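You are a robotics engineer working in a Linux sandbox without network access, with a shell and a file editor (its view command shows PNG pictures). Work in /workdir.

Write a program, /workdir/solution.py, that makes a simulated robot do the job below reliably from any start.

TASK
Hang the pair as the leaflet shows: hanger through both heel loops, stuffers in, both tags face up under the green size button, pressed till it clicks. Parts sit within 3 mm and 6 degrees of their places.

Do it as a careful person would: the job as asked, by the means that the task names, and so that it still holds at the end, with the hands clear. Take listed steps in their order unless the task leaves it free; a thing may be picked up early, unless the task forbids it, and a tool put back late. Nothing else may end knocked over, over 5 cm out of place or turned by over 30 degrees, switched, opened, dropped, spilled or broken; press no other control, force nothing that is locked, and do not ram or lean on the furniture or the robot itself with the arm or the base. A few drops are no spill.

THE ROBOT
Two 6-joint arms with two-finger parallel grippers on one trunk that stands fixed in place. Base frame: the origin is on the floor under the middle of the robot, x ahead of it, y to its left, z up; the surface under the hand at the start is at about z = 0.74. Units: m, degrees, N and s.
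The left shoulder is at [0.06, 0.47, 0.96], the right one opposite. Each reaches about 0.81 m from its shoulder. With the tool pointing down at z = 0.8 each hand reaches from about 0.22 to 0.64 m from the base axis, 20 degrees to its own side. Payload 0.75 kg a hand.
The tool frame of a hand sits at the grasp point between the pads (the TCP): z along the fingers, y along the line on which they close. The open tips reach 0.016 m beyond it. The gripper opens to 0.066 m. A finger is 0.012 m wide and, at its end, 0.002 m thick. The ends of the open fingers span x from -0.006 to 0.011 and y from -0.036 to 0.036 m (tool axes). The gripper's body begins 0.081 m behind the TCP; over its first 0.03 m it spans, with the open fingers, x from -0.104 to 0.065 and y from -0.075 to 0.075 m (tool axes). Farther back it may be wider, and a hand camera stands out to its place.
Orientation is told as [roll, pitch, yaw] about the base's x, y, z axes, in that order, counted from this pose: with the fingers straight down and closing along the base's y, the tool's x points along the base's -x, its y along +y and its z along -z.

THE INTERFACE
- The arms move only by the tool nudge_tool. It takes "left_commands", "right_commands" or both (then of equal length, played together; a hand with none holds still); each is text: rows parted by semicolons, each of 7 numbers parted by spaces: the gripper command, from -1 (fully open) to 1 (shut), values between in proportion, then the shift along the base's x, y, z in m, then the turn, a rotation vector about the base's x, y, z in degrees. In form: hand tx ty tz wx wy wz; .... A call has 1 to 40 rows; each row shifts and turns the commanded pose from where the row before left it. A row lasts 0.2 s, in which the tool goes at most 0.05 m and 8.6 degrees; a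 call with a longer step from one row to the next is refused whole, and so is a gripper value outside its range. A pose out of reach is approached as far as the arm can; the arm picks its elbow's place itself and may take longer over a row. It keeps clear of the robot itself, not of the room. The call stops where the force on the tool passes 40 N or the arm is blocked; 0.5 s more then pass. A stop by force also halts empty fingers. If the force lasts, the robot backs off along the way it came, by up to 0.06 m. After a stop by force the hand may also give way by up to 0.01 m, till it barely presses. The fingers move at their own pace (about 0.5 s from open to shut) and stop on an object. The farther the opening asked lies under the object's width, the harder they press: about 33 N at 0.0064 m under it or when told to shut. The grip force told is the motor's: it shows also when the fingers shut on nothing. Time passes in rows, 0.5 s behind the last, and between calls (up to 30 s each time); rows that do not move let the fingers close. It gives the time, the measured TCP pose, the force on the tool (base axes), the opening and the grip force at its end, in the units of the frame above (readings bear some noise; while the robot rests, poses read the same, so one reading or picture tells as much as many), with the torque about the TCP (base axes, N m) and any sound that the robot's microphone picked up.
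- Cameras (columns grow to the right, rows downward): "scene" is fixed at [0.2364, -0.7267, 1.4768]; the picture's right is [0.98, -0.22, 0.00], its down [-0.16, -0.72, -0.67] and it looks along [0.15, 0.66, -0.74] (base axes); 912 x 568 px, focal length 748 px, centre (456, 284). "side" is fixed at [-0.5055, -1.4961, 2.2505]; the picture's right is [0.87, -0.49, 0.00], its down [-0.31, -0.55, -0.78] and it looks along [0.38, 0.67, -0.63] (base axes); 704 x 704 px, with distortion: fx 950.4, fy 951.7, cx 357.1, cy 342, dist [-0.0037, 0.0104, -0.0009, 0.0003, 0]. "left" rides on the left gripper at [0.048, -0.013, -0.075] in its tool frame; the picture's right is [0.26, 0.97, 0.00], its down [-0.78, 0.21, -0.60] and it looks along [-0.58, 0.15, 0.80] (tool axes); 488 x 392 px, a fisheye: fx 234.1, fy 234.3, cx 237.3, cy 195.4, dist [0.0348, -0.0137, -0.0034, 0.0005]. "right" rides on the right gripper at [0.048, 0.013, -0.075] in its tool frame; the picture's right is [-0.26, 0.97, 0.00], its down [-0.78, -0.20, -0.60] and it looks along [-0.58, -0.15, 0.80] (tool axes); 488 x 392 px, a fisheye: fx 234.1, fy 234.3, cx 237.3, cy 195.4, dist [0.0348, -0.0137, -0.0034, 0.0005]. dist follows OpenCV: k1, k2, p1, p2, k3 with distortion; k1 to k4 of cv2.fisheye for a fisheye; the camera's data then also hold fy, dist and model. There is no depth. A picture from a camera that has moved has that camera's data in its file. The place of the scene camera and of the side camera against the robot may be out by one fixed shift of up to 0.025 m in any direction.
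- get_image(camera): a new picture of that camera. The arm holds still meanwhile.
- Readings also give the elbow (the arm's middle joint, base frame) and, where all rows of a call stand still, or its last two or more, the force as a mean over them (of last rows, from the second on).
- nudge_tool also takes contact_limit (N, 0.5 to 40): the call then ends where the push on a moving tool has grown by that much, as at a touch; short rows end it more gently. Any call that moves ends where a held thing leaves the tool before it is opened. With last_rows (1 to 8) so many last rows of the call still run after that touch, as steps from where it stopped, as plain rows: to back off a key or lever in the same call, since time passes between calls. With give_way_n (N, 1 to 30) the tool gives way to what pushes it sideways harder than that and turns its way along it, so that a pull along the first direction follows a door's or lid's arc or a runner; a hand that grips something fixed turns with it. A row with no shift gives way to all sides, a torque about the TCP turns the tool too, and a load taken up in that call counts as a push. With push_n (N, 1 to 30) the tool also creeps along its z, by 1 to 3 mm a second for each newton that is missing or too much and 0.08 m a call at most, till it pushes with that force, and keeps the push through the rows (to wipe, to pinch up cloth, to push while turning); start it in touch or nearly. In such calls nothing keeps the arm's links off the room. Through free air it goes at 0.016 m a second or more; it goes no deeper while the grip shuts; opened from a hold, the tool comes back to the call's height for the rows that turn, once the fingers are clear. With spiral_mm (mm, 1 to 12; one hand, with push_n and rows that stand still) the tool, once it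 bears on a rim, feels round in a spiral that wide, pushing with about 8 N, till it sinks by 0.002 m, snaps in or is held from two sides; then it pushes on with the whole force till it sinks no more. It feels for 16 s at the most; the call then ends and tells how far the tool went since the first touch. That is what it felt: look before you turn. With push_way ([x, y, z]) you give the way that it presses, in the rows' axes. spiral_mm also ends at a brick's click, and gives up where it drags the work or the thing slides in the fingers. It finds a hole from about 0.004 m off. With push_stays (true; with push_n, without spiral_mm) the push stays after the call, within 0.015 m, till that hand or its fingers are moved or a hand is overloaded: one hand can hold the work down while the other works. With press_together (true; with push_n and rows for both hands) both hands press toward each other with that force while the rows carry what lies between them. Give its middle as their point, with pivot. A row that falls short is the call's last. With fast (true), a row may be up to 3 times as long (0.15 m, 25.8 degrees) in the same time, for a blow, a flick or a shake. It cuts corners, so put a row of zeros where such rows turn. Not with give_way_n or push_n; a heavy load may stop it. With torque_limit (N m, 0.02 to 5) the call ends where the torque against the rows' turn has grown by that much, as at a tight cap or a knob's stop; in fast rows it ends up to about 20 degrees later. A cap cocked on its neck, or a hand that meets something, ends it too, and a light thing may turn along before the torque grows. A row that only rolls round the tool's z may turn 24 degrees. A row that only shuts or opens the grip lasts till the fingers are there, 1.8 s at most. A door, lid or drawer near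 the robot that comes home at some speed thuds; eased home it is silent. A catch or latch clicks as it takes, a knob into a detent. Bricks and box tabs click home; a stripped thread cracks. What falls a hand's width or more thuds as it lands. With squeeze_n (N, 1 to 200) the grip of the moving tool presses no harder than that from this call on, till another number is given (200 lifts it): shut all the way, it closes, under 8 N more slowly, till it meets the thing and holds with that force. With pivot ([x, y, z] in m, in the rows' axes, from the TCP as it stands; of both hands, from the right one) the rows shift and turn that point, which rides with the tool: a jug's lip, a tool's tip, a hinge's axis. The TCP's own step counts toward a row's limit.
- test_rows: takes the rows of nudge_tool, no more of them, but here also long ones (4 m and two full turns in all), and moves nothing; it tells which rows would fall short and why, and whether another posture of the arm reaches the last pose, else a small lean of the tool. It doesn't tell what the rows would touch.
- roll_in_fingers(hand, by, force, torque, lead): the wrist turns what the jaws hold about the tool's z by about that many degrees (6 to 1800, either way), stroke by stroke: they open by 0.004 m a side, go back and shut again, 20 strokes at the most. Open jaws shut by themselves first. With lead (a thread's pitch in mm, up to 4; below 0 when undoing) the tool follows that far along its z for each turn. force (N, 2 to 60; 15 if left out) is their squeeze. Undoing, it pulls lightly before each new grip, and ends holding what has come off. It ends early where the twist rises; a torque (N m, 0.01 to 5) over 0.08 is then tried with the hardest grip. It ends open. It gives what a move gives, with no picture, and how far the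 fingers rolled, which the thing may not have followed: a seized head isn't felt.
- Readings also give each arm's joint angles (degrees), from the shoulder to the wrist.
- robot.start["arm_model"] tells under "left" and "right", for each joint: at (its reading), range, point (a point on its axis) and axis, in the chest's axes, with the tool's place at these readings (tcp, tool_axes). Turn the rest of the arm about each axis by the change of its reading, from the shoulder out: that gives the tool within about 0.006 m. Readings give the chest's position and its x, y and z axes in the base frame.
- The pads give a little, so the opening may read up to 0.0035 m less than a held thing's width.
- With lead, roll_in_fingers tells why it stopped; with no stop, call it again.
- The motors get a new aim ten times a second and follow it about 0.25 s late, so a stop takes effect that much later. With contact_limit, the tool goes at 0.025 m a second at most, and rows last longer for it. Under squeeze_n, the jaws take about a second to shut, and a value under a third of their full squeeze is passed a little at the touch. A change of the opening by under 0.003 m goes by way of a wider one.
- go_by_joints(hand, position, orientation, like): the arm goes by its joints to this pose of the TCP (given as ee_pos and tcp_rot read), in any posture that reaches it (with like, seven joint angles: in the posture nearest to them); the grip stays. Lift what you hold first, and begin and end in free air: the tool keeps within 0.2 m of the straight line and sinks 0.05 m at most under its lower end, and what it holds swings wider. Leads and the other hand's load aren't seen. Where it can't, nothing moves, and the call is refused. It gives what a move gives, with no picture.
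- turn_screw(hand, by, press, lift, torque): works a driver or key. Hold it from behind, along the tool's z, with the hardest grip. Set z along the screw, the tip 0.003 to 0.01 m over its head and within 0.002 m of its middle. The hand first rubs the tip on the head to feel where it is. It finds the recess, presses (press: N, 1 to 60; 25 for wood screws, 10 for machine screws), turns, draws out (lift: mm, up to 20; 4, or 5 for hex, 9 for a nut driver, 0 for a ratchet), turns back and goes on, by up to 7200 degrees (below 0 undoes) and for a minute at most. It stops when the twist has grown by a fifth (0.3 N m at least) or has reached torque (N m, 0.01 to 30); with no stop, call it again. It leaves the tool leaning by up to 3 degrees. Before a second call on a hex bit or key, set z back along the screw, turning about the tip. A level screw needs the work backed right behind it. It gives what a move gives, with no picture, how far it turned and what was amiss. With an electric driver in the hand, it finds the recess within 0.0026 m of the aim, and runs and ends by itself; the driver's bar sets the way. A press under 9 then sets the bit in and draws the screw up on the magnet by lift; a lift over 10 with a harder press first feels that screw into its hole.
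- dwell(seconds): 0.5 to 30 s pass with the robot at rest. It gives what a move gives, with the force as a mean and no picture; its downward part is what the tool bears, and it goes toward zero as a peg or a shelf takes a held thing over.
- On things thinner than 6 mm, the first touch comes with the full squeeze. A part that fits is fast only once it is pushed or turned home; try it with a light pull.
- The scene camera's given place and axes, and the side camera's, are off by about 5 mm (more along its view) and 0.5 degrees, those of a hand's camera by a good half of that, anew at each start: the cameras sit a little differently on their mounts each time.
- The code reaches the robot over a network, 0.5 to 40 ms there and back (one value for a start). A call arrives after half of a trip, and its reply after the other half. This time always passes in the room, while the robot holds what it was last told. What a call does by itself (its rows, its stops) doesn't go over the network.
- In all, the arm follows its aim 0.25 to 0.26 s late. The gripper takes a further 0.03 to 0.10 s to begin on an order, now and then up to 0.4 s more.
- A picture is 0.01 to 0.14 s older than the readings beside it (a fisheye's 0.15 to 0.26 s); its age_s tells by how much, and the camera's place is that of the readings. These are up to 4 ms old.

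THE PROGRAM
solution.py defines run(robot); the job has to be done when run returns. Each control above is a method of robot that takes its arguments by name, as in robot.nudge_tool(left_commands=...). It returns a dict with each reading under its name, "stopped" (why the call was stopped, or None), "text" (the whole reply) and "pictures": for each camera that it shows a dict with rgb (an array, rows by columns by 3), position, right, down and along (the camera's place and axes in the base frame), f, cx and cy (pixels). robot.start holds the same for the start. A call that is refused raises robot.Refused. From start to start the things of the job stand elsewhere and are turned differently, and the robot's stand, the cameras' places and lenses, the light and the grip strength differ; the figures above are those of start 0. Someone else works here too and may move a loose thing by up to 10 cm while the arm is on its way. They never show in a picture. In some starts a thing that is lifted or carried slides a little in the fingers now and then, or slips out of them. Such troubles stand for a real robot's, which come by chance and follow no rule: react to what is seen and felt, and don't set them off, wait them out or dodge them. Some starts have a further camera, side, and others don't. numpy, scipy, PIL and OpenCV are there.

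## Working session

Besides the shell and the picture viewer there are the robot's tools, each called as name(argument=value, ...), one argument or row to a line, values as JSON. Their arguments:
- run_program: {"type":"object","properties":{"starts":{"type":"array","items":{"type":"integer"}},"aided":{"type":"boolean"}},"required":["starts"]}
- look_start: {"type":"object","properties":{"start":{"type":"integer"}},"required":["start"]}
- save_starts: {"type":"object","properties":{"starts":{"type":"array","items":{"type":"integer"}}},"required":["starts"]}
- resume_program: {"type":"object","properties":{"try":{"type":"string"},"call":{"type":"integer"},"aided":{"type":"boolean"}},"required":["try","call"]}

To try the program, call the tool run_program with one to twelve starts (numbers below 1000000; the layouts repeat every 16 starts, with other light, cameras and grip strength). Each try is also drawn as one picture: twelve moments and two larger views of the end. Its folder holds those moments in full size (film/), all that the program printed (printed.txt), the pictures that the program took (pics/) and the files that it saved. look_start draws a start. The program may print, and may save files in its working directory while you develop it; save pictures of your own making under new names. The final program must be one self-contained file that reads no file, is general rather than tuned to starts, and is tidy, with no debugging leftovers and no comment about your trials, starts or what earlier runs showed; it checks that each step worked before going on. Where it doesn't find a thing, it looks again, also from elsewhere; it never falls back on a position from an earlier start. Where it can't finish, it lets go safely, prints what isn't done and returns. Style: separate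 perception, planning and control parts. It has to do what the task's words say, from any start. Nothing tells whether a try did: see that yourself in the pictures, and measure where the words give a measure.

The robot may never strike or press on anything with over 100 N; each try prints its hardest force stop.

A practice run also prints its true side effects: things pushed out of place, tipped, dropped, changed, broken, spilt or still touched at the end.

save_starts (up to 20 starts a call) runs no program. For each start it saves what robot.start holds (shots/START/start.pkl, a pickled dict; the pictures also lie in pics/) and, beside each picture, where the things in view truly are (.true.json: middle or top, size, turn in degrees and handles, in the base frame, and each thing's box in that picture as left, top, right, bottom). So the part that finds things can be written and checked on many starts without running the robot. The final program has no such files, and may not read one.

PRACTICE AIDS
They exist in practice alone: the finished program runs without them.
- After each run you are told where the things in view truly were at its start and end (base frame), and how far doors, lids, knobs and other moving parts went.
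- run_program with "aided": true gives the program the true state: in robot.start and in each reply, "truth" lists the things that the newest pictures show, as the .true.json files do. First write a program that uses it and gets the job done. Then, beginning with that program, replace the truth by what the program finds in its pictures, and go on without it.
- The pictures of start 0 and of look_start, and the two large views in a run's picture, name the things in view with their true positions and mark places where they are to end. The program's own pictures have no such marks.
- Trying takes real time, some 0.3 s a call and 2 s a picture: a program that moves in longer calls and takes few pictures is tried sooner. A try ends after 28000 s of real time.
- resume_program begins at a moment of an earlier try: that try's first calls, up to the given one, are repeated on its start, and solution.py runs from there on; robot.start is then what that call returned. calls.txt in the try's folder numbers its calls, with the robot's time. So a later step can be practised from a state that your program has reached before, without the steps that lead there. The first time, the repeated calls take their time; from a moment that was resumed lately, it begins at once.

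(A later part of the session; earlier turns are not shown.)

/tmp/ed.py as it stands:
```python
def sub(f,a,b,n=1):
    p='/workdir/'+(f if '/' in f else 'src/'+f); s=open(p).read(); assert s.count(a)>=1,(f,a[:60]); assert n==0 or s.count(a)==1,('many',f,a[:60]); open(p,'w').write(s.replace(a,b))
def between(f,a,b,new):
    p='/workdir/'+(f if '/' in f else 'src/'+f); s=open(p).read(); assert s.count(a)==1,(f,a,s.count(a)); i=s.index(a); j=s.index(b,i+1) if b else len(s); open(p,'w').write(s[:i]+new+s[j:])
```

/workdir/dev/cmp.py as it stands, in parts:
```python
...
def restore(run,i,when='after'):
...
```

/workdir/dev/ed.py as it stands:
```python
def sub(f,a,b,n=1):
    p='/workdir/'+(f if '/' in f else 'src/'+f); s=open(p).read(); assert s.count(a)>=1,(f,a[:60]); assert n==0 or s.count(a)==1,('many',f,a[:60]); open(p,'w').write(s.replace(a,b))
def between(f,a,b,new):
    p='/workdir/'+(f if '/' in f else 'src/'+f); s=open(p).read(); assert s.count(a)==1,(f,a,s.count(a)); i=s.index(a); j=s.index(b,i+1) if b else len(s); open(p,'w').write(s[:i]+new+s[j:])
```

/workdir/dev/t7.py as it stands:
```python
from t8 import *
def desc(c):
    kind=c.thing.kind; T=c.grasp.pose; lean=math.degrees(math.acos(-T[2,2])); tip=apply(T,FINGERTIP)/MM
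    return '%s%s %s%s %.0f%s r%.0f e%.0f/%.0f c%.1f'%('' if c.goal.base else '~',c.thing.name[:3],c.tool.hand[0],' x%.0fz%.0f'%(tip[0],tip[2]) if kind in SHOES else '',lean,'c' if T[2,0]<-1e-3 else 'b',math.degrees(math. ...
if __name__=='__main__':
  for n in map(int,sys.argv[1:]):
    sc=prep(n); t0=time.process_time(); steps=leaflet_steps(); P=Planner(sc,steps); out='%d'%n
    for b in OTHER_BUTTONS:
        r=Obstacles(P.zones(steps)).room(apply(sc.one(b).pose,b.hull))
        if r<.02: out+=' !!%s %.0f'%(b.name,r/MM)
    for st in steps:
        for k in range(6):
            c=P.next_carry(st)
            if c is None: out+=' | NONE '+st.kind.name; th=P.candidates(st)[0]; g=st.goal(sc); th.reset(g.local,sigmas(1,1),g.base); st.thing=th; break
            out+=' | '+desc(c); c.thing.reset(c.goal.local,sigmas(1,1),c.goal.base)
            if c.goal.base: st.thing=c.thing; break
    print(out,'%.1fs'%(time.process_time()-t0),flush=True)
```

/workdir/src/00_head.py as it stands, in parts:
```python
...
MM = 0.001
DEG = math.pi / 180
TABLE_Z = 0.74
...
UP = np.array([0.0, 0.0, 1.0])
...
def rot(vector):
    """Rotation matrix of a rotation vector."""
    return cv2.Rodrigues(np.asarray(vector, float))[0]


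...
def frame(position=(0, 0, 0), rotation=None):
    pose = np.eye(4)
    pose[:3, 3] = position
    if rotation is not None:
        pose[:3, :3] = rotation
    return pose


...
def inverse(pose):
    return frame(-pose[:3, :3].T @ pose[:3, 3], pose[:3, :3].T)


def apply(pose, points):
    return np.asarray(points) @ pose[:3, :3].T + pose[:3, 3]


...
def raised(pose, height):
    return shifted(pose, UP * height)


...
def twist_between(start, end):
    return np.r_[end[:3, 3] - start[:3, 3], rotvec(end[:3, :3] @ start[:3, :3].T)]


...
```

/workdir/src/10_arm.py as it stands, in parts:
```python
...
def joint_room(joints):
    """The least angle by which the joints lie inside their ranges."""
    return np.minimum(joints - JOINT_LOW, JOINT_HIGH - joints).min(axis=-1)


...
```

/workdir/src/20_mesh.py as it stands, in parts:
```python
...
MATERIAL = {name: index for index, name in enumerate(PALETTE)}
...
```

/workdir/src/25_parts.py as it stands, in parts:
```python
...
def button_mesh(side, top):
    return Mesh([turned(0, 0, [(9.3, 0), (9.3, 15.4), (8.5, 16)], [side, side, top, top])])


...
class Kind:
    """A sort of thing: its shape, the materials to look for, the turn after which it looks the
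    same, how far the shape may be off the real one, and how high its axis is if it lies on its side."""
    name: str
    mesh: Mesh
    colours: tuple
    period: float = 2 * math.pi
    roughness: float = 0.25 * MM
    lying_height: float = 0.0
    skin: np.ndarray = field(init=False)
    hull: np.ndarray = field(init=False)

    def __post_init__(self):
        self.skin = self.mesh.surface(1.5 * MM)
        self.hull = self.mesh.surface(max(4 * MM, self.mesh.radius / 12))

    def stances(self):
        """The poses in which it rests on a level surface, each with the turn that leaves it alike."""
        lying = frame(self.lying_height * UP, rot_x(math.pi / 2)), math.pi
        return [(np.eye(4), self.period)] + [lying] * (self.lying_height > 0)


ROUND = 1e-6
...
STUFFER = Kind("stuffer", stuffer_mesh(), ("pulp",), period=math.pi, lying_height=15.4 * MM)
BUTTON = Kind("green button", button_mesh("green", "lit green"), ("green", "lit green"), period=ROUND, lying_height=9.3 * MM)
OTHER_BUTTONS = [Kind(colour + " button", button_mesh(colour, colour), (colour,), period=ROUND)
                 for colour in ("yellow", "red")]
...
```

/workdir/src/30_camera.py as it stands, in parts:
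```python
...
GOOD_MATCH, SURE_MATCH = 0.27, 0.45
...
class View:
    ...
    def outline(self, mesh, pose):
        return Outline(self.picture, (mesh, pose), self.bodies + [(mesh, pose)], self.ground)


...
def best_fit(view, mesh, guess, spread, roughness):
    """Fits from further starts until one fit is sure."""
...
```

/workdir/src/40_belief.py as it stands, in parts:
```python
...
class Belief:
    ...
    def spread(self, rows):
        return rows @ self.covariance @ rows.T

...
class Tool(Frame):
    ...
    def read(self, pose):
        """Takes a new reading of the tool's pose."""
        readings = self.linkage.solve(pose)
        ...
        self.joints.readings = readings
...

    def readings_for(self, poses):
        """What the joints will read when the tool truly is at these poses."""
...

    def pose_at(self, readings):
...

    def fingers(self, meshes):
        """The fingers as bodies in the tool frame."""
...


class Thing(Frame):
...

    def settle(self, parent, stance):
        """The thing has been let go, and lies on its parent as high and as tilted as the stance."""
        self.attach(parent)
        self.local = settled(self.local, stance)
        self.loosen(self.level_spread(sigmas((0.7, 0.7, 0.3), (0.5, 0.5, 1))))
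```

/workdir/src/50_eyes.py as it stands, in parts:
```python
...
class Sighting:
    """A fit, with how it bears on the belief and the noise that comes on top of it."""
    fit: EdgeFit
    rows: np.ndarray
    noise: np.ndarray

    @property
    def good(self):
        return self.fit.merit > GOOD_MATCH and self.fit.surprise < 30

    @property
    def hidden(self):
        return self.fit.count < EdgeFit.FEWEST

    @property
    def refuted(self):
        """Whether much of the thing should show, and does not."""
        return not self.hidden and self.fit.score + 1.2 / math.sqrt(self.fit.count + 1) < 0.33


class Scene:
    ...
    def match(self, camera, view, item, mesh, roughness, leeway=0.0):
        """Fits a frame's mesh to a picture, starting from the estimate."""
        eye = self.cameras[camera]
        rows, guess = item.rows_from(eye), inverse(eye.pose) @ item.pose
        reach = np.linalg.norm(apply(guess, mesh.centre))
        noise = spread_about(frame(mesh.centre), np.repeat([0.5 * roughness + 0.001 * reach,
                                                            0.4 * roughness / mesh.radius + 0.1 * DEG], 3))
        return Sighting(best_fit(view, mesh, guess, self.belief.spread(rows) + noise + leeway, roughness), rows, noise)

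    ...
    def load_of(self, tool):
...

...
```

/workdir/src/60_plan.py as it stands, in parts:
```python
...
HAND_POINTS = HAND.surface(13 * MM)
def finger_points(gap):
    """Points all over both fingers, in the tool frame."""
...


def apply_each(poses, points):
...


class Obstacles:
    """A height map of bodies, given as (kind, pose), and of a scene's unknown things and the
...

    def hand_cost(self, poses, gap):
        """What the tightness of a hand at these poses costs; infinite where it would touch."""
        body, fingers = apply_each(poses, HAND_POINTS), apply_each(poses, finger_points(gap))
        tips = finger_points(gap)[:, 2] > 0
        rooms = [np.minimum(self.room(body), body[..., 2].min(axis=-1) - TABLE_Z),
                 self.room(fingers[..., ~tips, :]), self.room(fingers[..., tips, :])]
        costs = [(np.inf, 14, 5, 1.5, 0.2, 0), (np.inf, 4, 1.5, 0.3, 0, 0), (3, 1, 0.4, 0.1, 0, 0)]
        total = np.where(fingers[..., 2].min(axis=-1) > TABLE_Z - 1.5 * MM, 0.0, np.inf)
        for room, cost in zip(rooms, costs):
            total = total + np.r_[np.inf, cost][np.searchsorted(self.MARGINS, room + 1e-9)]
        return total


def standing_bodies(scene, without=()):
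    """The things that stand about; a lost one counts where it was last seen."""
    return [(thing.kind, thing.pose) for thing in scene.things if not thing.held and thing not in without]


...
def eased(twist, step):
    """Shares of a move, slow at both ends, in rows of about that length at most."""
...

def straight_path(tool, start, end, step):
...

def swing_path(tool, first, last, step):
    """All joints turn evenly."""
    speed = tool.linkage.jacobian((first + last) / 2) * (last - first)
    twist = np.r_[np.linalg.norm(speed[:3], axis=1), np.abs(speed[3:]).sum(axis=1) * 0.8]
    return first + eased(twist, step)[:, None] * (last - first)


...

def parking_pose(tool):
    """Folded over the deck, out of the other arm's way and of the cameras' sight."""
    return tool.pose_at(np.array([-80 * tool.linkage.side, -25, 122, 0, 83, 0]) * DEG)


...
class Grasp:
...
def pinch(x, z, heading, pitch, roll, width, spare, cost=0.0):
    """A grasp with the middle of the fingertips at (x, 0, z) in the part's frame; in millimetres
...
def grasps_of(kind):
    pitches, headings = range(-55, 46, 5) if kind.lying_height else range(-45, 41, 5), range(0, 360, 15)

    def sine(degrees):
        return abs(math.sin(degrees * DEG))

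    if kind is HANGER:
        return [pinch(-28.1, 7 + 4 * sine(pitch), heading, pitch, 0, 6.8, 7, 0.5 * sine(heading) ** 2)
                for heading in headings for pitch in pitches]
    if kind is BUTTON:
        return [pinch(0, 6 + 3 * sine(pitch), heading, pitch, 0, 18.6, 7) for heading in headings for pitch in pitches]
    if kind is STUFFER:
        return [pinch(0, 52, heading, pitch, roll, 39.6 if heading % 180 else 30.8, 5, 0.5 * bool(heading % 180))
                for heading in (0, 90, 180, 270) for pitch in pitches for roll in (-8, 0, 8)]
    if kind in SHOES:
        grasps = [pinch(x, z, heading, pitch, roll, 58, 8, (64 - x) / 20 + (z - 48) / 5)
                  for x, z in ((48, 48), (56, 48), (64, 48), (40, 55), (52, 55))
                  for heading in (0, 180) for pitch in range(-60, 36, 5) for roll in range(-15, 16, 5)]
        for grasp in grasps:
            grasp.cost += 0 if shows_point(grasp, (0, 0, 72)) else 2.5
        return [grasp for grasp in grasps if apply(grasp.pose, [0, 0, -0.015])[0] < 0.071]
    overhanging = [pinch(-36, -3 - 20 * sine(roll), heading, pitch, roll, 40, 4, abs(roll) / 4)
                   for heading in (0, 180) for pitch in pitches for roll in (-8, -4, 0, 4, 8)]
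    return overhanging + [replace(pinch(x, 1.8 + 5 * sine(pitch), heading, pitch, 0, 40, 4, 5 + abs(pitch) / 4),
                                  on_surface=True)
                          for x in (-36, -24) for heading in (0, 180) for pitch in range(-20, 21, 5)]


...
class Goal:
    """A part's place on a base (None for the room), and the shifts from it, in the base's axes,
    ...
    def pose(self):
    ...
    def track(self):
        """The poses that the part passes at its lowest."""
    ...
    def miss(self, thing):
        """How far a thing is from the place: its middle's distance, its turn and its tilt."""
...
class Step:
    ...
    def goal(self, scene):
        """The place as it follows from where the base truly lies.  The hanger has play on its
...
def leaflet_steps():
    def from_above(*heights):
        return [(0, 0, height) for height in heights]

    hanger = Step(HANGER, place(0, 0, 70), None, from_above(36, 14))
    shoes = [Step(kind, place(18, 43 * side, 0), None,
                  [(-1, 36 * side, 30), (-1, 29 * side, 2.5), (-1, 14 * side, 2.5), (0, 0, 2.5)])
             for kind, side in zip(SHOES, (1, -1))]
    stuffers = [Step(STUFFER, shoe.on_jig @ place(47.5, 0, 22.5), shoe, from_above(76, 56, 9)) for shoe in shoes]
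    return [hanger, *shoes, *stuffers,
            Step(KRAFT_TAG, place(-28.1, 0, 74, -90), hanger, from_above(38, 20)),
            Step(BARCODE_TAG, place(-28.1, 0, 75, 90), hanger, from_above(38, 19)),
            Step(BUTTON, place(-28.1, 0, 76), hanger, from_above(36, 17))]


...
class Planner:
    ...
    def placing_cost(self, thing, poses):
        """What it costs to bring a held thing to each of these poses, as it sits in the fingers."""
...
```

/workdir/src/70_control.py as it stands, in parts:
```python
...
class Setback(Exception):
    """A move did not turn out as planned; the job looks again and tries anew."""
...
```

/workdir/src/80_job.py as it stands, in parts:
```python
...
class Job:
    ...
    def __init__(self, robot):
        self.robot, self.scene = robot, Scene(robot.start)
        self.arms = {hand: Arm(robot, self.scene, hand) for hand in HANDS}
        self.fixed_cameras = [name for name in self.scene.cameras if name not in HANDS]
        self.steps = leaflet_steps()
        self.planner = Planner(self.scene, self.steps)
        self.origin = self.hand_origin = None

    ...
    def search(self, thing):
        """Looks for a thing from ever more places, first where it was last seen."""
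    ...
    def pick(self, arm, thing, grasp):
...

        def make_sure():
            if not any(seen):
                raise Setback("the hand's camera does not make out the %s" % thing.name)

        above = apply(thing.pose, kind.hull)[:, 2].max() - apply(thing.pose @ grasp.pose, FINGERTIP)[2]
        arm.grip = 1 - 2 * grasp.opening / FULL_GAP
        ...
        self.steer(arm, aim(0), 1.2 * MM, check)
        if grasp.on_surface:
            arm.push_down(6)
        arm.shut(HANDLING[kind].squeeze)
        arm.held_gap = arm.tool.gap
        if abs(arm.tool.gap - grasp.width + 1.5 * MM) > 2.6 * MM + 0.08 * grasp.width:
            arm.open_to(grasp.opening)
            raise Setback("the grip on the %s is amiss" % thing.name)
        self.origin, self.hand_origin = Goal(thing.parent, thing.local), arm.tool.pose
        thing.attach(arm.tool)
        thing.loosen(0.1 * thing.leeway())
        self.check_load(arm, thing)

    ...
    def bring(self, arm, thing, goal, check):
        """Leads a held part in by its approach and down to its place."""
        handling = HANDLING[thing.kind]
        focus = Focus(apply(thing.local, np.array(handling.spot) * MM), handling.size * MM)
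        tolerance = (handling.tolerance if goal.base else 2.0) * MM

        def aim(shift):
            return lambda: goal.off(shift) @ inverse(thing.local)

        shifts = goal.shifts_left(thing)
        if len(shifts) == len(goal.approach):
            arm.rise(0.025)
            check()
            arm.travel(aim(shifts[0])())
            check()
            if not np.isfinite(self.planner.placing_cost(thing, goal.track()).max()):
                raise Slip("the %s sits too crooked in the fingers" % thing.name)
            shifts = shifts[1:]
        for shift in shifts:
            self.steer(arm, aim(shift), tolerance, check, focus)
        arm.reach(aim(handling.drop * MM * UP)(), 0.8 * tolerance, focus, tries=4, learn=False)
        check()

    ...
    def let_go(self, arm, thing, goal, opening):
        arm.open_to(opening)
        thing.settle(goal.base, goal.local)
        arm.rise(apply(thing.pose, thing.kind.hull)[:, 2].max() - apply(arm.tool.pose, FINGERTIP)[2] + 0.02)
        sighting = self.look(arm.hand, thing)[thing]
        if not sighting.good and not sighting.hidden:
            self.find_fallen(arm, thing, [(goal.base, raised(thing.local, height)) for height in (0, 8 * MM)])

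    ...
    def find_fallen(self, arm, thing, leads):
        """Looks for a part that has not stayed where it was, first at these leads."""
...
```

View /workdir/v/o.png

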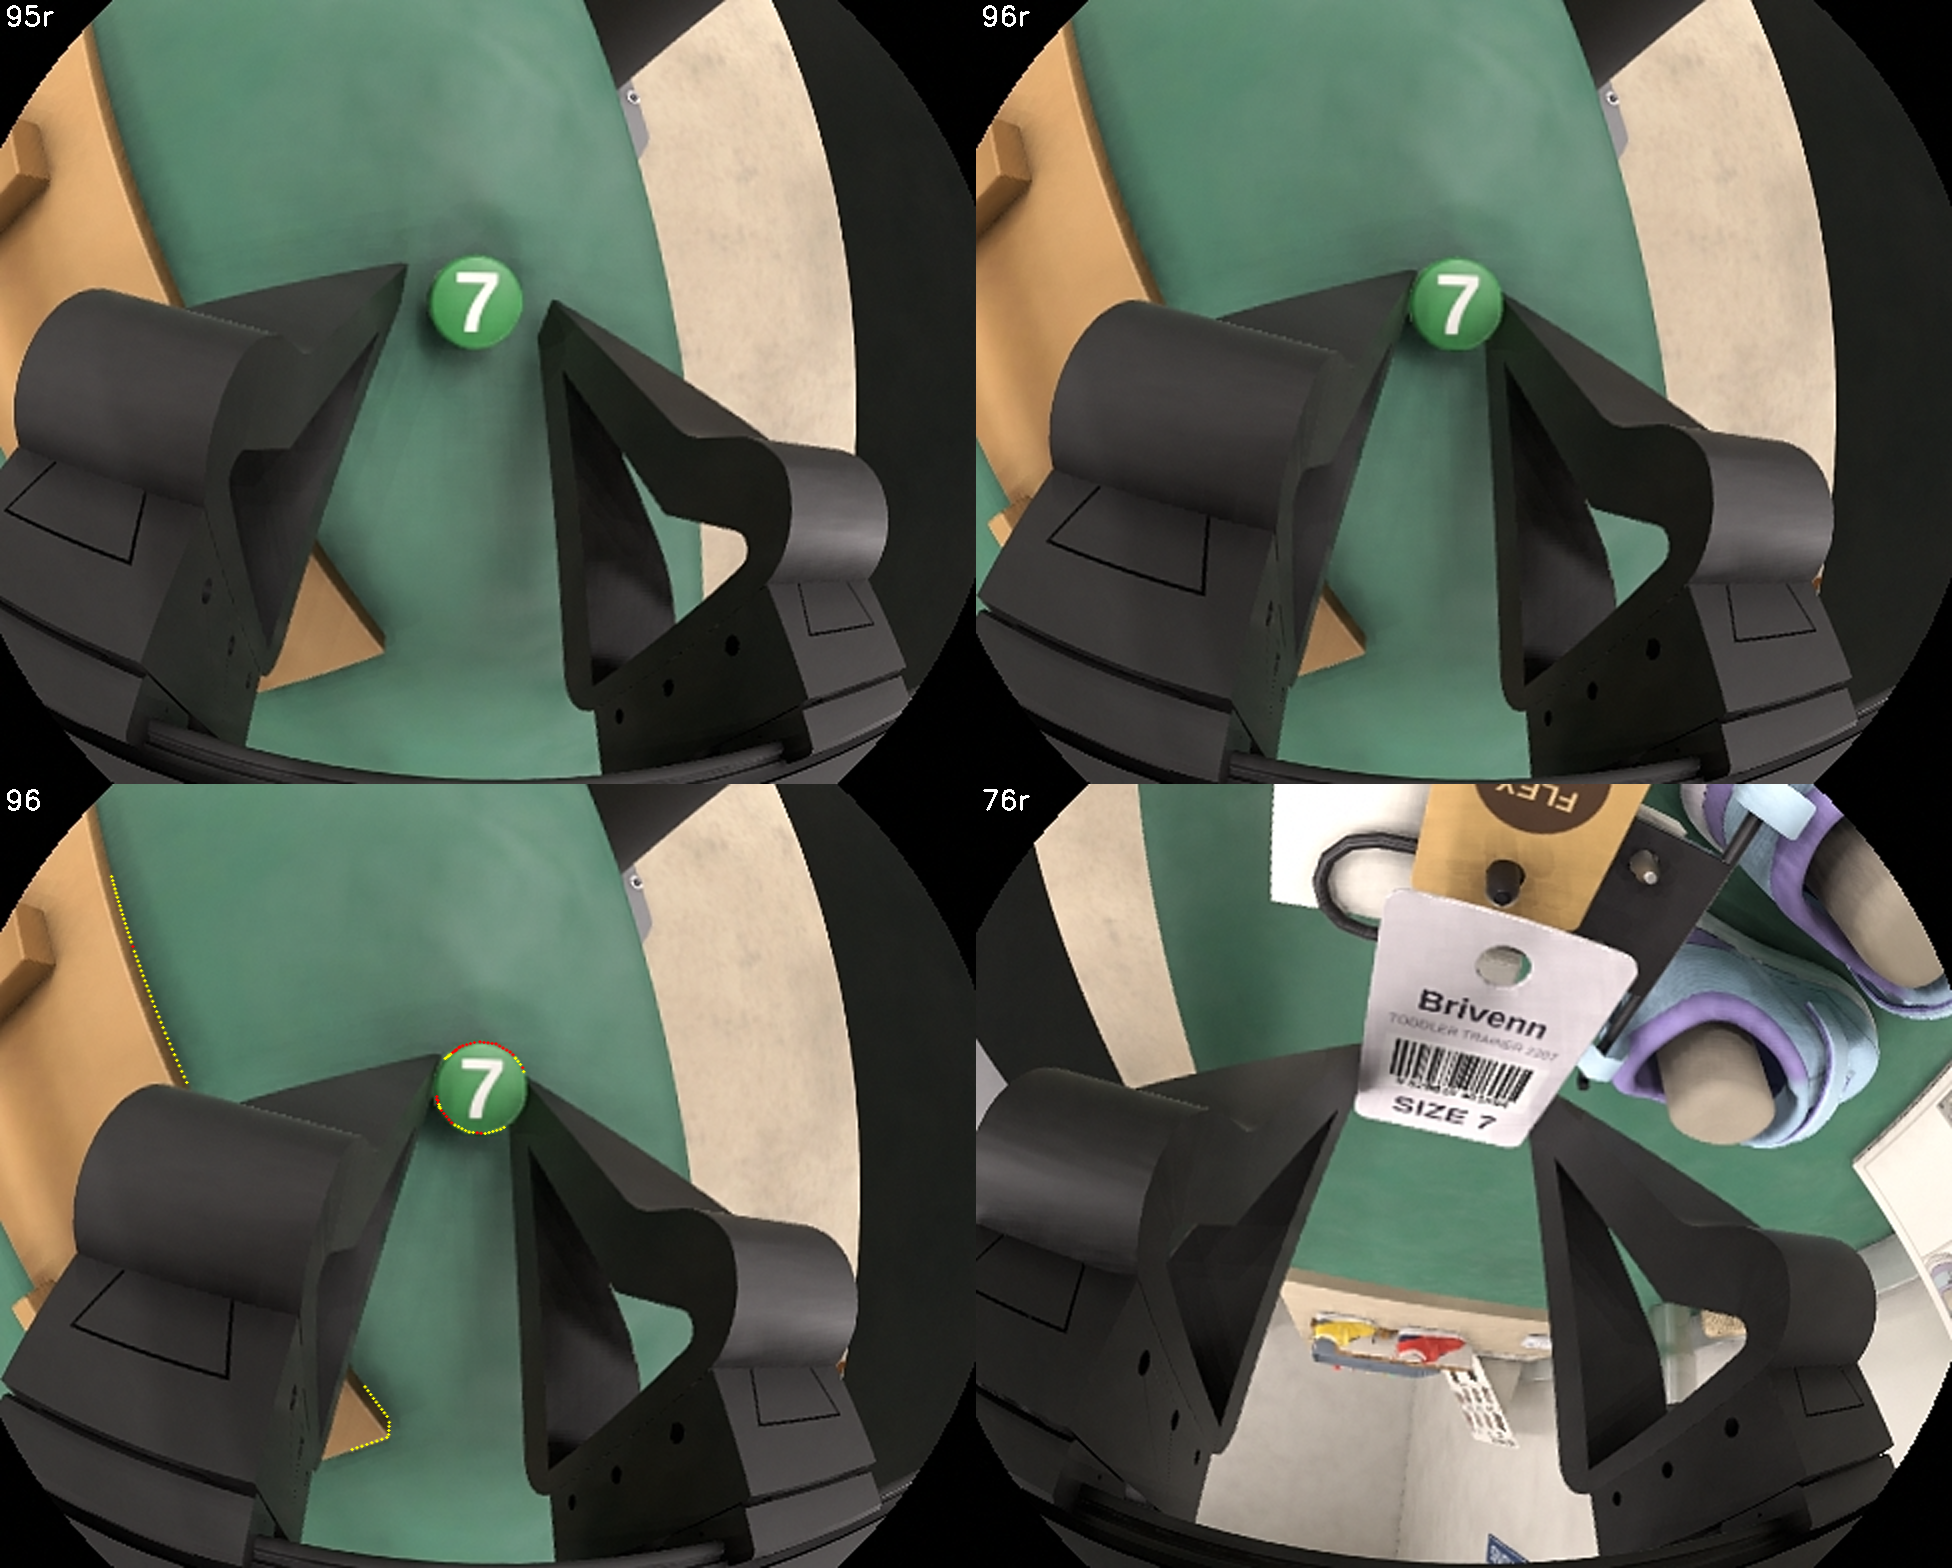

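```bash
cd /workdir/dev; cat > p1.py <<'E'
from ed import *
between('60_plan.py','def swing_path(','def parking_pose(','''def paced(tool, course, step):
    """Rows along a finely sampled course of readings, slow at both ends."""
    poses = np.array([tool.pose_at(row) for row in course])
    twists = np.array([twist_between(a, b) for a, b in zip(poses, poses[1:])])
    lengths = np.maximum(np.linalg.norm(twists[:, :3], axis=1), np.linalg.norm(twists[:, 3:], axis=1) * step / (7 * DEG))
    run = np.r_[0, np.cumsum(lengths + 1e-9)]
    marks = run[-1] * eased(np.r_[run[-1], np.zeros(5)], step)
    return np.array([np.interp(marks, run, joint) for joint in course.T]).T


def headroom(tool, pose):
    """How far the hand can go straight up from a pose."""
    heights = np.arange(0.005, 0.36, 0.005)
    blocked = joint_room(tool.readings_for(np.array([raised(pose, height) for height in heights]))) < -3 * DEG
    return 0.005 * np.argmax(np.r_[blocked, True])


def crossing(tool, start, end, bow, roll_timing):
    """The readings of a swing with all joints turning evenly, but for the wrist's roll, which may
    come early or late.  Its middle is bowed outward and upward by so much."""
    first, last = tool.readings_for(start), tool.readings_for(end)
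    shares = np.linspace(0, 1, 8 + int(np.abs(last - first).sum() / (3 * DEG)))
    course = first + np.outer(shares, last - first)
    course[:, 5] = np.interp(shares, roll_timing, (first[5], last[5]))
    poses = np.array([tool.pose_at(row) for row in course])
    outward = np.c_[np.cos(course[:, 0]), np.sin(course[:, 0]), 0 * shares]
    poses[:, :3, 3] += np.minimum(1, 1.3 * np.sin(math.pi * shares))[:, None] * (bow[0] * outward + bow[1] * UP)
    return tool.readings_for(poses), poses


def free_path(scene, tool, end, step=0.03):
    """Straight up, across and straight down to a pose, by the way that is best for being short
    and low and for keeping the hand and its load clear; None if every way touches something."""
    obstacles, load = Obstacles(standing_bodies(scene), scene), scene.load_of(tool)
    points = np.vstack([HAND_POINTS, finger_points(tool.gap)[::3]] + ([apply(load.local, load.kind.hull)] if load else []))
    ends = np.array([tool.pose, end])
    levels = ends[:, 2, 3].min() + np.arange(0, 0.3, 0.025)
    lifts = np.unique(np.clip(levels[:, None] - ends[:, 2, 3], 0, [headroom(tool, pose) for pose in ends]), axis=0)
    bows = itertools.product((0, -0.05, -0.1, -0.16, 0.05), (0, 0.05, 0.11))
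    ways = [(8 * lift.max() + 9 * np.abs(bow).sum() + 0.8 * (timing != (0, 1)), lift, bow, timing)
            for lift, bow, timing in itertools.product(lifts, bows, ((0, 1), (0, 0.45), (0.55, 1)))]
    least, best = np.inf, None
    for cost, lift, bow, timing in sorted(ways, key=lambda way: way[0]):
        if cost >= least:
            break
        course, poses = crossing(tool, *map(raised, ends, lift), bow, timing)
        if joint_room(course).min() >= min(-4 * DEG, joint_room(course[[0, -1]]).min() - DEG):
            cost += obstacles.passage_cost(apply_each(poses, points))
            least, best = min((least, best), (cost, (course, poses)), key=lambda option: option[0])
    if best is None:
        return None
    course, poses = best
    up, down = (straight_path(tool, a, b, 0.7 * step)[:None if np.abs(a - b).max() > MM else 0]
                for a, b in ((ends[0], poses[0]), (poses[-1], end)))
    return np.vstack([up, paced(tool, course, step), down])


''')
sub('60_plan.py','''    def hand_cost(self, poses, gap):''','''    def priced(self, room, prices):
        """The price of each room, from those of touching and of each margin."""
        return np.array(prices)[np.searchsorted(self.MARGINS, room + 1e-9)]

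    def passage_cost(self, clouds):
        """What the tightness of a move through these sets of points costs.  It is infinite if they
        touch something, other than in getting out of a tight start."""
        room = np.minimum(self.room(clouds), clouds[..., 2].min(axis=-1) - TABLE_Z + 5 * MM)
        costs = self.priced(room, (np.inf, 30, 16, 8, 3, 1, 0))
        costs[:min(len(costs) // 4, np.argmax(room >= 0))] = 60
        return costs.max() + 0.15 * costs.sum()

    def hand_cost(self, poses, gap):''')
between('60_plan.py','        costs = [(np.inf, 14, 5','\n\ndef standing_bodies','''        prices = [(np.inf, np.inf, 14, 5, 1.5, 0.2, 0), (np.inf, np.inf, 4, 1.5, 0.3, 0, 0), (np.inf, 3, 1, 0.4, 0.1, 0, 0)]
        total = sum(map(self.priced, rooms, prices))
        return np.where(fingers[..., 2].min(axis=-1) > TABLE_Z - 1.5 * MM, total, np.inf)
''')
sub('60_plan.py','[(-1, 36 * side, 30), (-1, 29','[(8, 38 * side, 30), (-1, 29')
sub('60_plan.py','''    overhanging = [pinch(-36, -3 - 20 * sine(roll), heading, pitch, roll, 40, 4, abs(roll) / 4)
                   for heading in (0, 180) for pitch in pitches for roll in (-8, -4, 0, 4, 8)]''','''    overhanging = [pinch(x, -3 - 20 * sine(roll), heading, pitch, roll, 40, 4, abs(roll) / 4 - (x + 36) / 15)
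                   for x in (-36, -41) for heading in (0, 180) for pitch in pitches for roll in (-8, -4, 0, 4, 8)]''')
# faint button
sub('25_parts.py','''same, how far the shape may be off the real one, and how high its axis is if it lies on its side."""''','''same, how far the shape may be off the real one, how high its axis is if it lies on its side, and
    how much less well than others it may match a picture."""''')
sub('25_parts.py','    lying_height: float = 0.0\n','    lying_height: float = 0.0\n    faintness: float = 0.0\n')
sub('25_parts.py','''BUTTON = Kind("green button", button_mesh("green", "lit green"), ("green", "lit green"), period=ROUND, lying_height=9.3 * MM)''','''BUTTON = Kind("green button", button_mesh("green", "lit green"), ("green", "lit green"), period=ROUND,
              lying_height=9.3 * MM, faintness=0.11)''')
sub('50_eyes.py','''    noise: np.ndarray

    @property
    def good(self):
        return self.fit.merit > GOOD_MATCH and''','''    noise: np.ndarray
    faintness: float = 0.0

    @property
    def good(self):
        return self.fit.merit + self.faintness > GOOD_MATCH and''')
sub('50_eyes.py','self.fit.score + 1.2 / math.sqrt(self.fit.count + 1) < 0.33','self.fit.score + self.faintness + 1.2 / math.sqrt(self.fit.count + 1) < 0.33')
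sub('50_eyes.py','''        return Sighting(best_fit(view, mesh, guess, self.belief.spread(rows) + noise + leeway, roughness), rows, noise)''','''        fit = best_fit(view, mesh, guess, self.belief.spread(rows) + noise + leeway, roughness)
        on_table = np.mean(np.r_[np.any(fit.outline.pairs == MATERIAL["table"], axis=1), 0])
        return Sighting(fit, rows, noise, item.kind.faintness * on_table if isinstance(item, Thing) else 0.0)''')
sub('25_parts.py','how much less well than others it may match a picture.','how much less well than others it stands out from the table.')
sub('80_job.py','''            if not np.isfinite(self.planner.placing_cost(thing, goal.track()).max()):''','''            slide, turn, tilt = Goal(arm.tool, inverse(self.grasp.pose)).miss(thing)
            if (slide > 4 * MM or max(turn, tilt) > 5 * DEG) and np.isinf(self.planner.placing_cost(thing, goal.track())).any():''')
sub('80_job.py','self.origin = self.hand_origin = None','self.grasp = self.origin = self.hand_origin = None')
sub('80_job.py','self.origin, self.hand_origin = Goal(thing.parent, thing.local), arm.tool.pose','self.grasp, self.origin, self.hand_origin = grasp, Goal(thing.parent, thing.local), arm.tool.pose')
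E
python p1.py; cat > c2.py <<'E'
from cmp import *
import re
# replay the travels of a run: from state at each pic before a long move
def test(sc,tool,end,tag):
    t0=time.process_time(); p=free_path(sc,tool,end)
    if p is None: print(tag,'NONE %.1fs'%(time.process_time()-t0)); return
    P=np.array([tool.pose_at(r) for r in p]); load=sc.load_of(tool)
    pts=np.vstack([HAND_POINTS,finger_points(tool.gap)]+([apply(load.local,load.kind.hull)] if load else []))
    r=Obstacles(standing_bodies(sc),sc).room(apply_each(P,pts))
    print(tag,'%.1fs rows %d zmax %.0f room'%(time.process_time()-t0,len(p),(P[:,2,3].max()-TABLE_Z)/MM),''.join('X0248af'[int(np.searchsorted(Obstacles.MARGINS,x+1e-9))] for x in r),'jr %.0f'%(joint_room(p).min()/DEG))
if __name__=='__main__':
  run=sys.argv[1]; L=open(f'/workdir/runs/{run}/log.txt').read().split('\n'); last=None; want=None
  for l in L:
    m=re.search(r'pic (\d+) call',l)
    if m:
        i=int(m.group(1))
        if want and last:
            sc,_,_=restore(run,last); s2,_,_=restore(run,i,'before'); tool=sc.tools[want]
            test(sc,tool,tool.pose_at(s2.tools[want].joints.readings),'%d->%d %s'%(last,i,want))
        last=i; want=None
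    m=re.search(r'mv (\w) n(\d+)',l)
    if m and int(m.group(2))>14: want='left' if m.group(1)=='l' else 'right'
E
python c2.py 019_start8; python c2.py 019_start1
```

```text
3->4 left 0.1s rows 32 zmax 281 room ffffffffffffffffffffffffffffffff jr 27
8->9 left 0.1s rows 22 zmax 127 room ffffffffffffffffffffff jr 25
13->14 right 0.1s rows 32 zmax 281 room ffffffffffffffffffffffffffffffff jr 34
20->21 right 2.5s rows 70 zmax 267 room fffffffffffffffffffffffffffffffffffffffffffffffffffffffffffffffff84444 jr -1
27->28 right 0.1s rows 10 zmax 121 room faafffffff jr 23
37->38 right 0.1s rows 10 zmax 140 room ffffffffff jr 38
42->43 right 0.3s rows 22 zmax 169 room ffffffffffffffffffffff jr 32
49->50 right 0.2s rows 40 zmax 142 room afffffffffffffffffffffffffffffffffffffff jr 27
52->53 right 0.1s rows 37 zmax 165 room fffffffffffffffffffffffffffffffffffff jr 28
55->56 right 0.1s rows 34 zmax 165 room ffffffffffffffffffffffffffffffffff jr 29
58->59 right 0.1s rows 31 zmax 164 room fffffffffffffffffffffffffffffff jr 28
67->68 right 0.1s rows 23 zmax 163 room fffffffffffffffffffffff jr 28
70->71 right 0.2s rows 31 zmax 161 room fffffffffffffffffffffffffffffff jr 33
73->74 right 0.1s rows 34 zmax 160 room ffffffffffffffffffffffffffffffffff jr 32
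75->76 right 0.1s rows 18 zmax 281 room ffffffffffffffffff jr 31
3->4 left 0.1s rows 34 zmax 280 room ffffffffffffffffffffffffffffffffff jr 23
9->10 left 0.1s rows 18 zmax 130 room ffffffffffffffffff jr 23
14->15 right 0.1s rows 50 zmax 283 room ffffffffffffffffffffffffffffffffffffffffffffffffff jr 4
19->20 right 0.5s rows 78 zmax 182 room fffffffffffffffffffffffffffffffffffffffffffffffffffffffffffffffffffffffff84444 jr 2
26->27 right 0.1s rows 17 zmax 146 room fffffffffffffffff jr 22
31->32 right 0.1s rows 24 zmax 161 room fffffffffffffffffffa2222 jr 30
38->39 right 0.1s rows 50 zmax 142 room ffffffffffffffffffffffffffffffffffffffffffffffffff jr 27
43->44 right 0.4s rows 56 zmax 190 room fffffffffffffffffffffffffffffffffffffffffffffffffffffffa jr 24
49->50 right 0.1s rows 19 zmax 143 room fffffffffffffffffff jr 21
54->55 right 0.2s rows 21 zmax 192 room ffffffffffffffffffffa jr 22
60->61 left 0.1s rows 18 zmax 278 room ffffffffffffffffff jr 29
65->66 left 0.3s rows 50 zmax 151 room ffffffffffffffffffffffffffffffffffffffffffffffffff jr 26
70->71 left 0.2s rows 55 zmax 128 room affffffffffffffffffffffffffffffffffffffffffffffffffffff jr 22
75->76 left 0.2s rows 18 zmax 151 room ffffffffffffffffff jr 18
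77->78 left 0.2s rows 27 zmax 148 room ffffffffffffffffffffffffffa jr 20
87->88 left 0.1s rows 22 zmax 145 room ffffffffffffffffffffff jr 17
92->93 left 0.2s rows 36 zmax 156 room ffffffffffffffffffffffffffffffffffff jr 17
103->104 left 0.2s rows 49 zmax 132 room fffffffffffffffffffffffffffffffffffffffffffffffff jr 27
108->109 left 0.2s rows 30 zmax 283 room ffffffffffffffffffffffffffffff jr 27
```

```bash
cd /workdir/dev; cat > p2.py <<'E'
from ed import *
sub('40_belief.py','''    def settle(self, parent, stance):''','''    def jolted(self):
        """Leads for a thing that may have been jolted: in its place, higher up, or tipped some way."""
        middle = frame(self.kind.mesh.centre)
        tips = [middle @ frame((0, 0, 0), rot(18 * DEG * np.array(axis))) @ inverse(middle)
                for axis in ((0, 0, 0), (1, 0, 0), (-1, 0, 0), (0, 1, 0), (0, -1, 0))]
        return [(self.parent, self.local)] + [(self.parent, raised(self.local @ tip, 8 * MM)) for tip in tips]

    def settle(self, parent, stance):''')
sub('80_job.py','''self.find_fallen(arm, thing, [(goal.base, raised(thing.local, height)) for height in (0, 8 * MM)])''','''self.find_fallen(arm, thing, thing.jolted())''')
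sub('80_job.py','''        def make_sure():
            if not any(seen):
                raise Setback("the hand's camera does not make out the %s" % thing.name)

''','')
sub('80_job.py','''        make_sure()
''','''        if not any(seen):
            self.find_fallen(arm, thing, thing.jolted())
            raise Setback("the hand's camera does not make out the %s" % thing.name)
''')
E
python p2.py; python t5.py 0 1 2 3 4 5 6 7 8 9 10 11 12 13 14 15 > /tmp/t5.txt & wait; cut -c1-200 /tmp/t5.txt; (python t7.py 0 1 2 3 4 5 6 7 > /tmp/a.txt & python t7.py 8 9 10 11 12 13 14 15 > /tmp/b.txt; wait); cat /tmp/a.txt /tmp/b.txt
```

```text
0 6.0s ff11 res 7/0 rig 5/1 lef 8/0 han 7/0 kra 7/0 bar 8/0 stu 8/1 stu 7/3 gre 7/0 yel 6/0 red 8/0 jig True [334.54 -56.01]
1 6.7s ff11 res 4/0 rig 7/0 lef 7/0 han 5/0 kra 4/0 bar 4/0 stu 6/2 stu 5/5 gre 4/0 yel 4/0 red 3/0 jig True [382.48 -54.7 ]
2 6.6s ff11 res 5/0 lef 6/0 rig 5/0 han 6/1 kra 6/0 bar 5/0 stu 5/2 stu 6/2 gre 6/0 yel 6/0 red 6/0 jig True [ 536.94 -102.87]
3 6.7s ff11 res 3/0 rig 1/0 lef 1/0 han 4/0 kra 3/0 bar 2/0 stu 1/2 stu 1/1 gre 3/0 yel 3/0 red 3/0 jig True [ 382.89 -148.93]
4 9.5s ff11 res 9/1 rig 7/0 lef 8/1 han 8/1 kra 8/1 bar 8/1 stu 7/12 stu 9/4 gre 9/0 yel 7/0 red 6/0 jig True [ 378.28 -142.92]
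5 5.3s ff11 res 8/1 rig 7/0 lef 2/1 han 9/1 kra 8/1 bar 7/1 stu 6/5 stu 5/1 gre 5/0 yel 7/0 red 8/0 jig True [486.11   5.28]
6 7.2s ff11 res 4/0 lef 4/0 rig 5/0 han 4/1 kra 4/1 bar 4/1 stu 4/5 stu 3/5 gre 5/0 yel 4/0 red 4/0 jig True [332.36 -96.67]
7 6.3s ff11 res 4/0 lef 2/1 rig 2/0 han 5/0 kra 4/0 bar 4/0 stu 3/3 stu 3/2 gre 4/0 yel 4/0 red 5/0 jig True [384.15  52.14]
8 8.8s ff11 res 8/0 lef 3/0 rig 2/1 han 8/1 kra 7/0 bar 6/0 stu 5/1 stu 2/7 gre 5/0 yel 6/0 red 6/0 jig True [330.23 -46.24]
9 6.8s ff11 res 8/0 lef 5/0 rig 7/0 han 8/0 kra 8/0 bar 8/0 stu 4/1 stu 8/4 gre 6/0 yel 9/0 red 9/0 jig True [430.45 -43.02]
10 6.4s ff11 res 5/0 rig 2/0 lef 3/0 han 5/0 kra 5/0 bar 5/0 stu 2/2 stu 2/2 gre 4/0 yel 5/0 red 6/0 jig True [431.47 -46.65]
11 6.0s ff11 res 3/0 rig 4/0 lef 1/1 han 4/0 kra 4/0 bar 3/0 stu 3/2 stu 2/0 gre 2/0 yel 4/0 red 5/0 jig True [383.27 -98.03]
12 6.2s ff11 res 4/1 lef 4/0 rig 4/0 han 3/1 kra 4/0 bar 4/1 stu 4/5 stu 3/3 gre 4/0 yel 4/0 red 3/0 jig True [ 428.29 -199.35]
13 7.4s ff11 res 4/0 rig 2/1 lef 4/0 han 4/0 kra 3/0 bar 4/0 stu 3/1 stu 3/1 gre 4/0 yel 4/0 red 5/0 jig True [433.05 -97.28]
14 5.9s ff11 res 5/0 rig 9/1 lef 8/0 han 5/0 kra 5/1 bar 5/0 stu 8/0 stu 5/2 gre 5/0 yel 7/0 red 8/0 jig True [ 432.85 -143.77]
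15 5.9s ff11 res 16/0 rig 14/1 lef 12/0 han 15/1 kra 15/0 bar 15/0 stu 13/0 stu 13/18 gre 14/0 yel 15/0 ? jig True [468.47 -50.3 ]
0 | han l 20c r0 e144/75 c2.3 | ~rig r x48z48 40c r-5 e59/87 c6.5 | lef r x56z48 21c r5 e122/72 c3.8 | ~stu r 0b r0 e102/107 c0.6 | rig r x64z48 5b r0 e80/79 c0.4 | stu r 15b r0 e119/65 c1.6 | stu r 5b r0 e134/82 c0.5 | kra l 10c r0 e129/73 c3.0 | bar l 25b r0 e96/68 c4.9 | gre l 20c r0 e142/75 c1.7 36.7s
1 | han l 25b r0 e134/72 c2.9 | lef r x48z48 18b r-10 e135/67 c7.7 | rig r x64z48 10b r0 e104/72 c0.8 | stu r 25b r0 e125/63 c2.9 | stu r 15b r0 e65/80 c1.6 | kra l 15b r0 e114/72 c3.1 | bar l 30c r0 e71/61 c6.1 | gre l 25b r0 e131/75 c1.7 21.1s
2 | han l 45c r0 e127/45 c9.1 | NONE left shoe | rig r x56z48 25b r-5 e96/61 c3.8 | stu r 45c r0 e110/53 c8.0 | ~stu l 20c r0 e82/67 c5.2 | stu r 35c r0 e73/68 c3.6 | kra l 40b r-4 e124/41 c13.3 | ~bar l 5c r0 e91/79 c8.2 | bar r 40b r0 e61/86 c7.0 | gre r 40c r0 e55/93 c6.1 15.0s
3 | han r 25b r0 e62/119 c3.7 | ~rig r x64z48 15c r0 e98/107 c3.0 | lef r x64z48 15b r0 e129/79 c1.2 | rig r x64z48 0b r0 e117/84 c0.3 | stu r 10b r0 e126/78 c0.7 | ~stu r 20b r0 e64/89 c3.2 | stu r 5b r0 e80/91 c0.5 | kra r 10c r0 e69/82 c3.0 | bar r 10c r0 e88/112 c2.6 | gre l 40c r0 e90/60 c5.1 38.8s
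4 | ~han l 0b r0 e126/99 c5.6 | han l 40c r0 e109/63 c4.6 | ~rig r x64z48 16b r-5 e58/124 c3.5 | lef r x64z48 15b r0 e133/79 c1.2 | rig r x64z48 0b r0 e130/84 c0.5 | stu r 10b r0 e118/77 c0.6 | stu r 5b r0 e89/91 c0.6 | kra l 20c r4 e107/45 c9.2 | bar r 20c r0 e60/117 c4.6 | gre r 10c r0 e130/93 c0.8 100.2s
5 | han l 25c r0 e130/69 c2.6 | ~rig r x40z55 51c r10 e43/119 c28.4 | NONE left shoe | rig r x48z48 25b r-5 e117/48 c6.7 | ~stu r 5b r0 e79/87 c6.0 | stu l 35c r0 e66/54 c5.5 | stu r 35b r0 e115/53 c5.2 | kra l 15b r0 e122/62 c3.9 | bar l 30b r0 e72/55 c7.2 | gre r 25c r0 e87/68 c1.9 47.1s
6 | han l 30c r0 e143/75 c3.1 | lef r x64z48 15b r0 e154/76 c1.6 | rig r x64z48 0b r0 e122/86 c0.3 | stu r 10b r0 e74/75 c1.2 | stu r 20b r0 e92/103 c2.9 | kra l 6c r4 e118/52 c5.7 | bar l 30c r0 e86/56 c6.7 | gre l 25c r0 e114/68 c2.0 17.1s
7 | han l 5c r0 e144/76 c0.9 | ~lef r x64z48 0b r0 e81/107 c6.9 | lef l x48z48 25c r-5 e49/89 c6.7 | rig l x40z55 25b r5 e56/69 c10.5 | stu l 20c r0 e74/80 c1.3 | stu r 30b r0 e91/58 c3.9 | kra l 0b r0 e141/82 c2.4 | bar l 10b r0 e131/74 c1.9 | gre l 5b r0 e112/81 c0.4 33.3s
8 | han l 15b r0 e139/72 c2.2 | lef r x56z48 21c r5 e84/69 c4.4 | ~stu r 0b r0 e87/94 c0.7 | rig r x64z48 5b r0 e116/77 c0.8 | stu r 15b r0 e102/62 c1.9 | stu r 5b r0 e112/80 c0.5 | kra l 5b r0 e130/74 c2.0 | bar l 15c r0 e107/54 c4.1 | gre l 15b r0 e115/73 c1.1 20.2s
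9 | han l 25b r0 e129/68 c3.1 | ~rig r x64z48 20b r0 e68/83 c3.4 | lef r x52z55 29c r15 e96/61 c16.6 | rig r x64z48 16b r-5 e90/66 c1.8 | stu r 35b r0 e97/54 c5.0 | stu r 21c r-8 e63/74 c9.1 | kra l 20b r0 e115/69 c3.5 | bar l 30c r0 e63/53 c8.2 | gre r 15c r0 e100/79 c0.8 34.3s
10 | han l 30b r0 e141/73 c3.2 | lef r x40z55 31c r10 e109/64 c14.1 | rig r x64z48 16b r-5 e69/67 c2.2 | stu r 35b r0 e139/56 c4.8 | stu r 20c r0 e120/68 c1.6 | kra l 25c r0 e128/71 c3.8 | bar l 30c r0 e83/51 c7.5 | gre l 30c r0 e98/73 c2.1 26.7s
11 | han l 30b r0 e136/67 c3.7 | ~rig r x64z48 18c r10 e51/129 c6.8 | ~gre r 10b r0 e62/81 c2.9 | lef r x56z48 21c r5 e112/75 c3.2 | ~stu r 0b r0 e102/107 c0.8 | rig r x64z48 5b r0 e123/78 c0.5 | stu r 15b r0 e116/68 c1.4 | stu r 5b r0 e80/81 c2.1 | kra l 25b r0 e119/69 c3.9 | bar l 35c r0 e64/50 c9.1 | gre r 0b r0 e86/86 c0.4 51.7s
12 | ~han l 20b r0 e117/71 c6.9 | han r 35c r0 e59/122 c5.1 | ~stu r 20b r0 e70/102 c1.9 | lef r x64z48 15b r0 e123/79 c1.0 | rig r x48z48 5c r0 e126/88 c1.2 | stu r 10b r0 e115/78 c0.6 | stu r 5b r0 e89/88 c0.5 | ~kra l 0b r0 e87/83 c6.6 | kra r 20c r0 e55/76 c5.7 | bar r 15b r0 e58/112 c4.4 | gre r 5c r0 e75/102 c0.6 54.3s
13 | han l 35b r0 e131/64 c4.3 | ~lef r x56z48 22c r-10 e55/91 c12.2 | lef r x48z48 21c r5 e84/64 c6.0 | rig r x64z48 15b r0 e129/75 c0.8 | stu r 25b r0 e123/65 c2.7 | ~stu r 20b r0 e87/84 c3.2 | stu r 10b r0 e81/73 c0.9 | kra l 35c r0 e125/66 c5.8 | ~bar l 0b r0 e90/87 c5.0 | bar r 25c r0 e67/103 c3.9 | gre l 35b r0 e84/64 c3.2 36.0s
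14 | han r 40c r0 e67/116 c4.8 | ~stu r 30c r0 e58/109 c4.8 | ~gre r 5b r0 e52/116 c5.7 | lef r x64z48 20b r0 e104/70 c2.7 | rig r x64z48 10b r0 e78/79 c0.8 | stu r 15b r0 e120/68 c1.4 | stu r 5b r0 e129/77 c0.6 | kra r 6b r-4 e60/76 c4.3 | bar r 5b r0 e79/98 c2.6 | gre r 0b r0 e121/86 c0.4 37.9s
15 | han l 35b r0 e135/71 c3.6 | ~lef r x64z48 5b r0 e117/118 c22.8 | lef r x40z55 29c r15 e126/55 c22.2 | rig r x64z48 16b r-5 e63/54 c4.2 | stu r 35b r0 e116/45 c7.3 | stu r 25b r0 e104/66 c2.4 | kra l 20c r4 e122/60 c5.5 | bar l 35c r0 e67/43 c12.8 | NONE green button 26.9s
```

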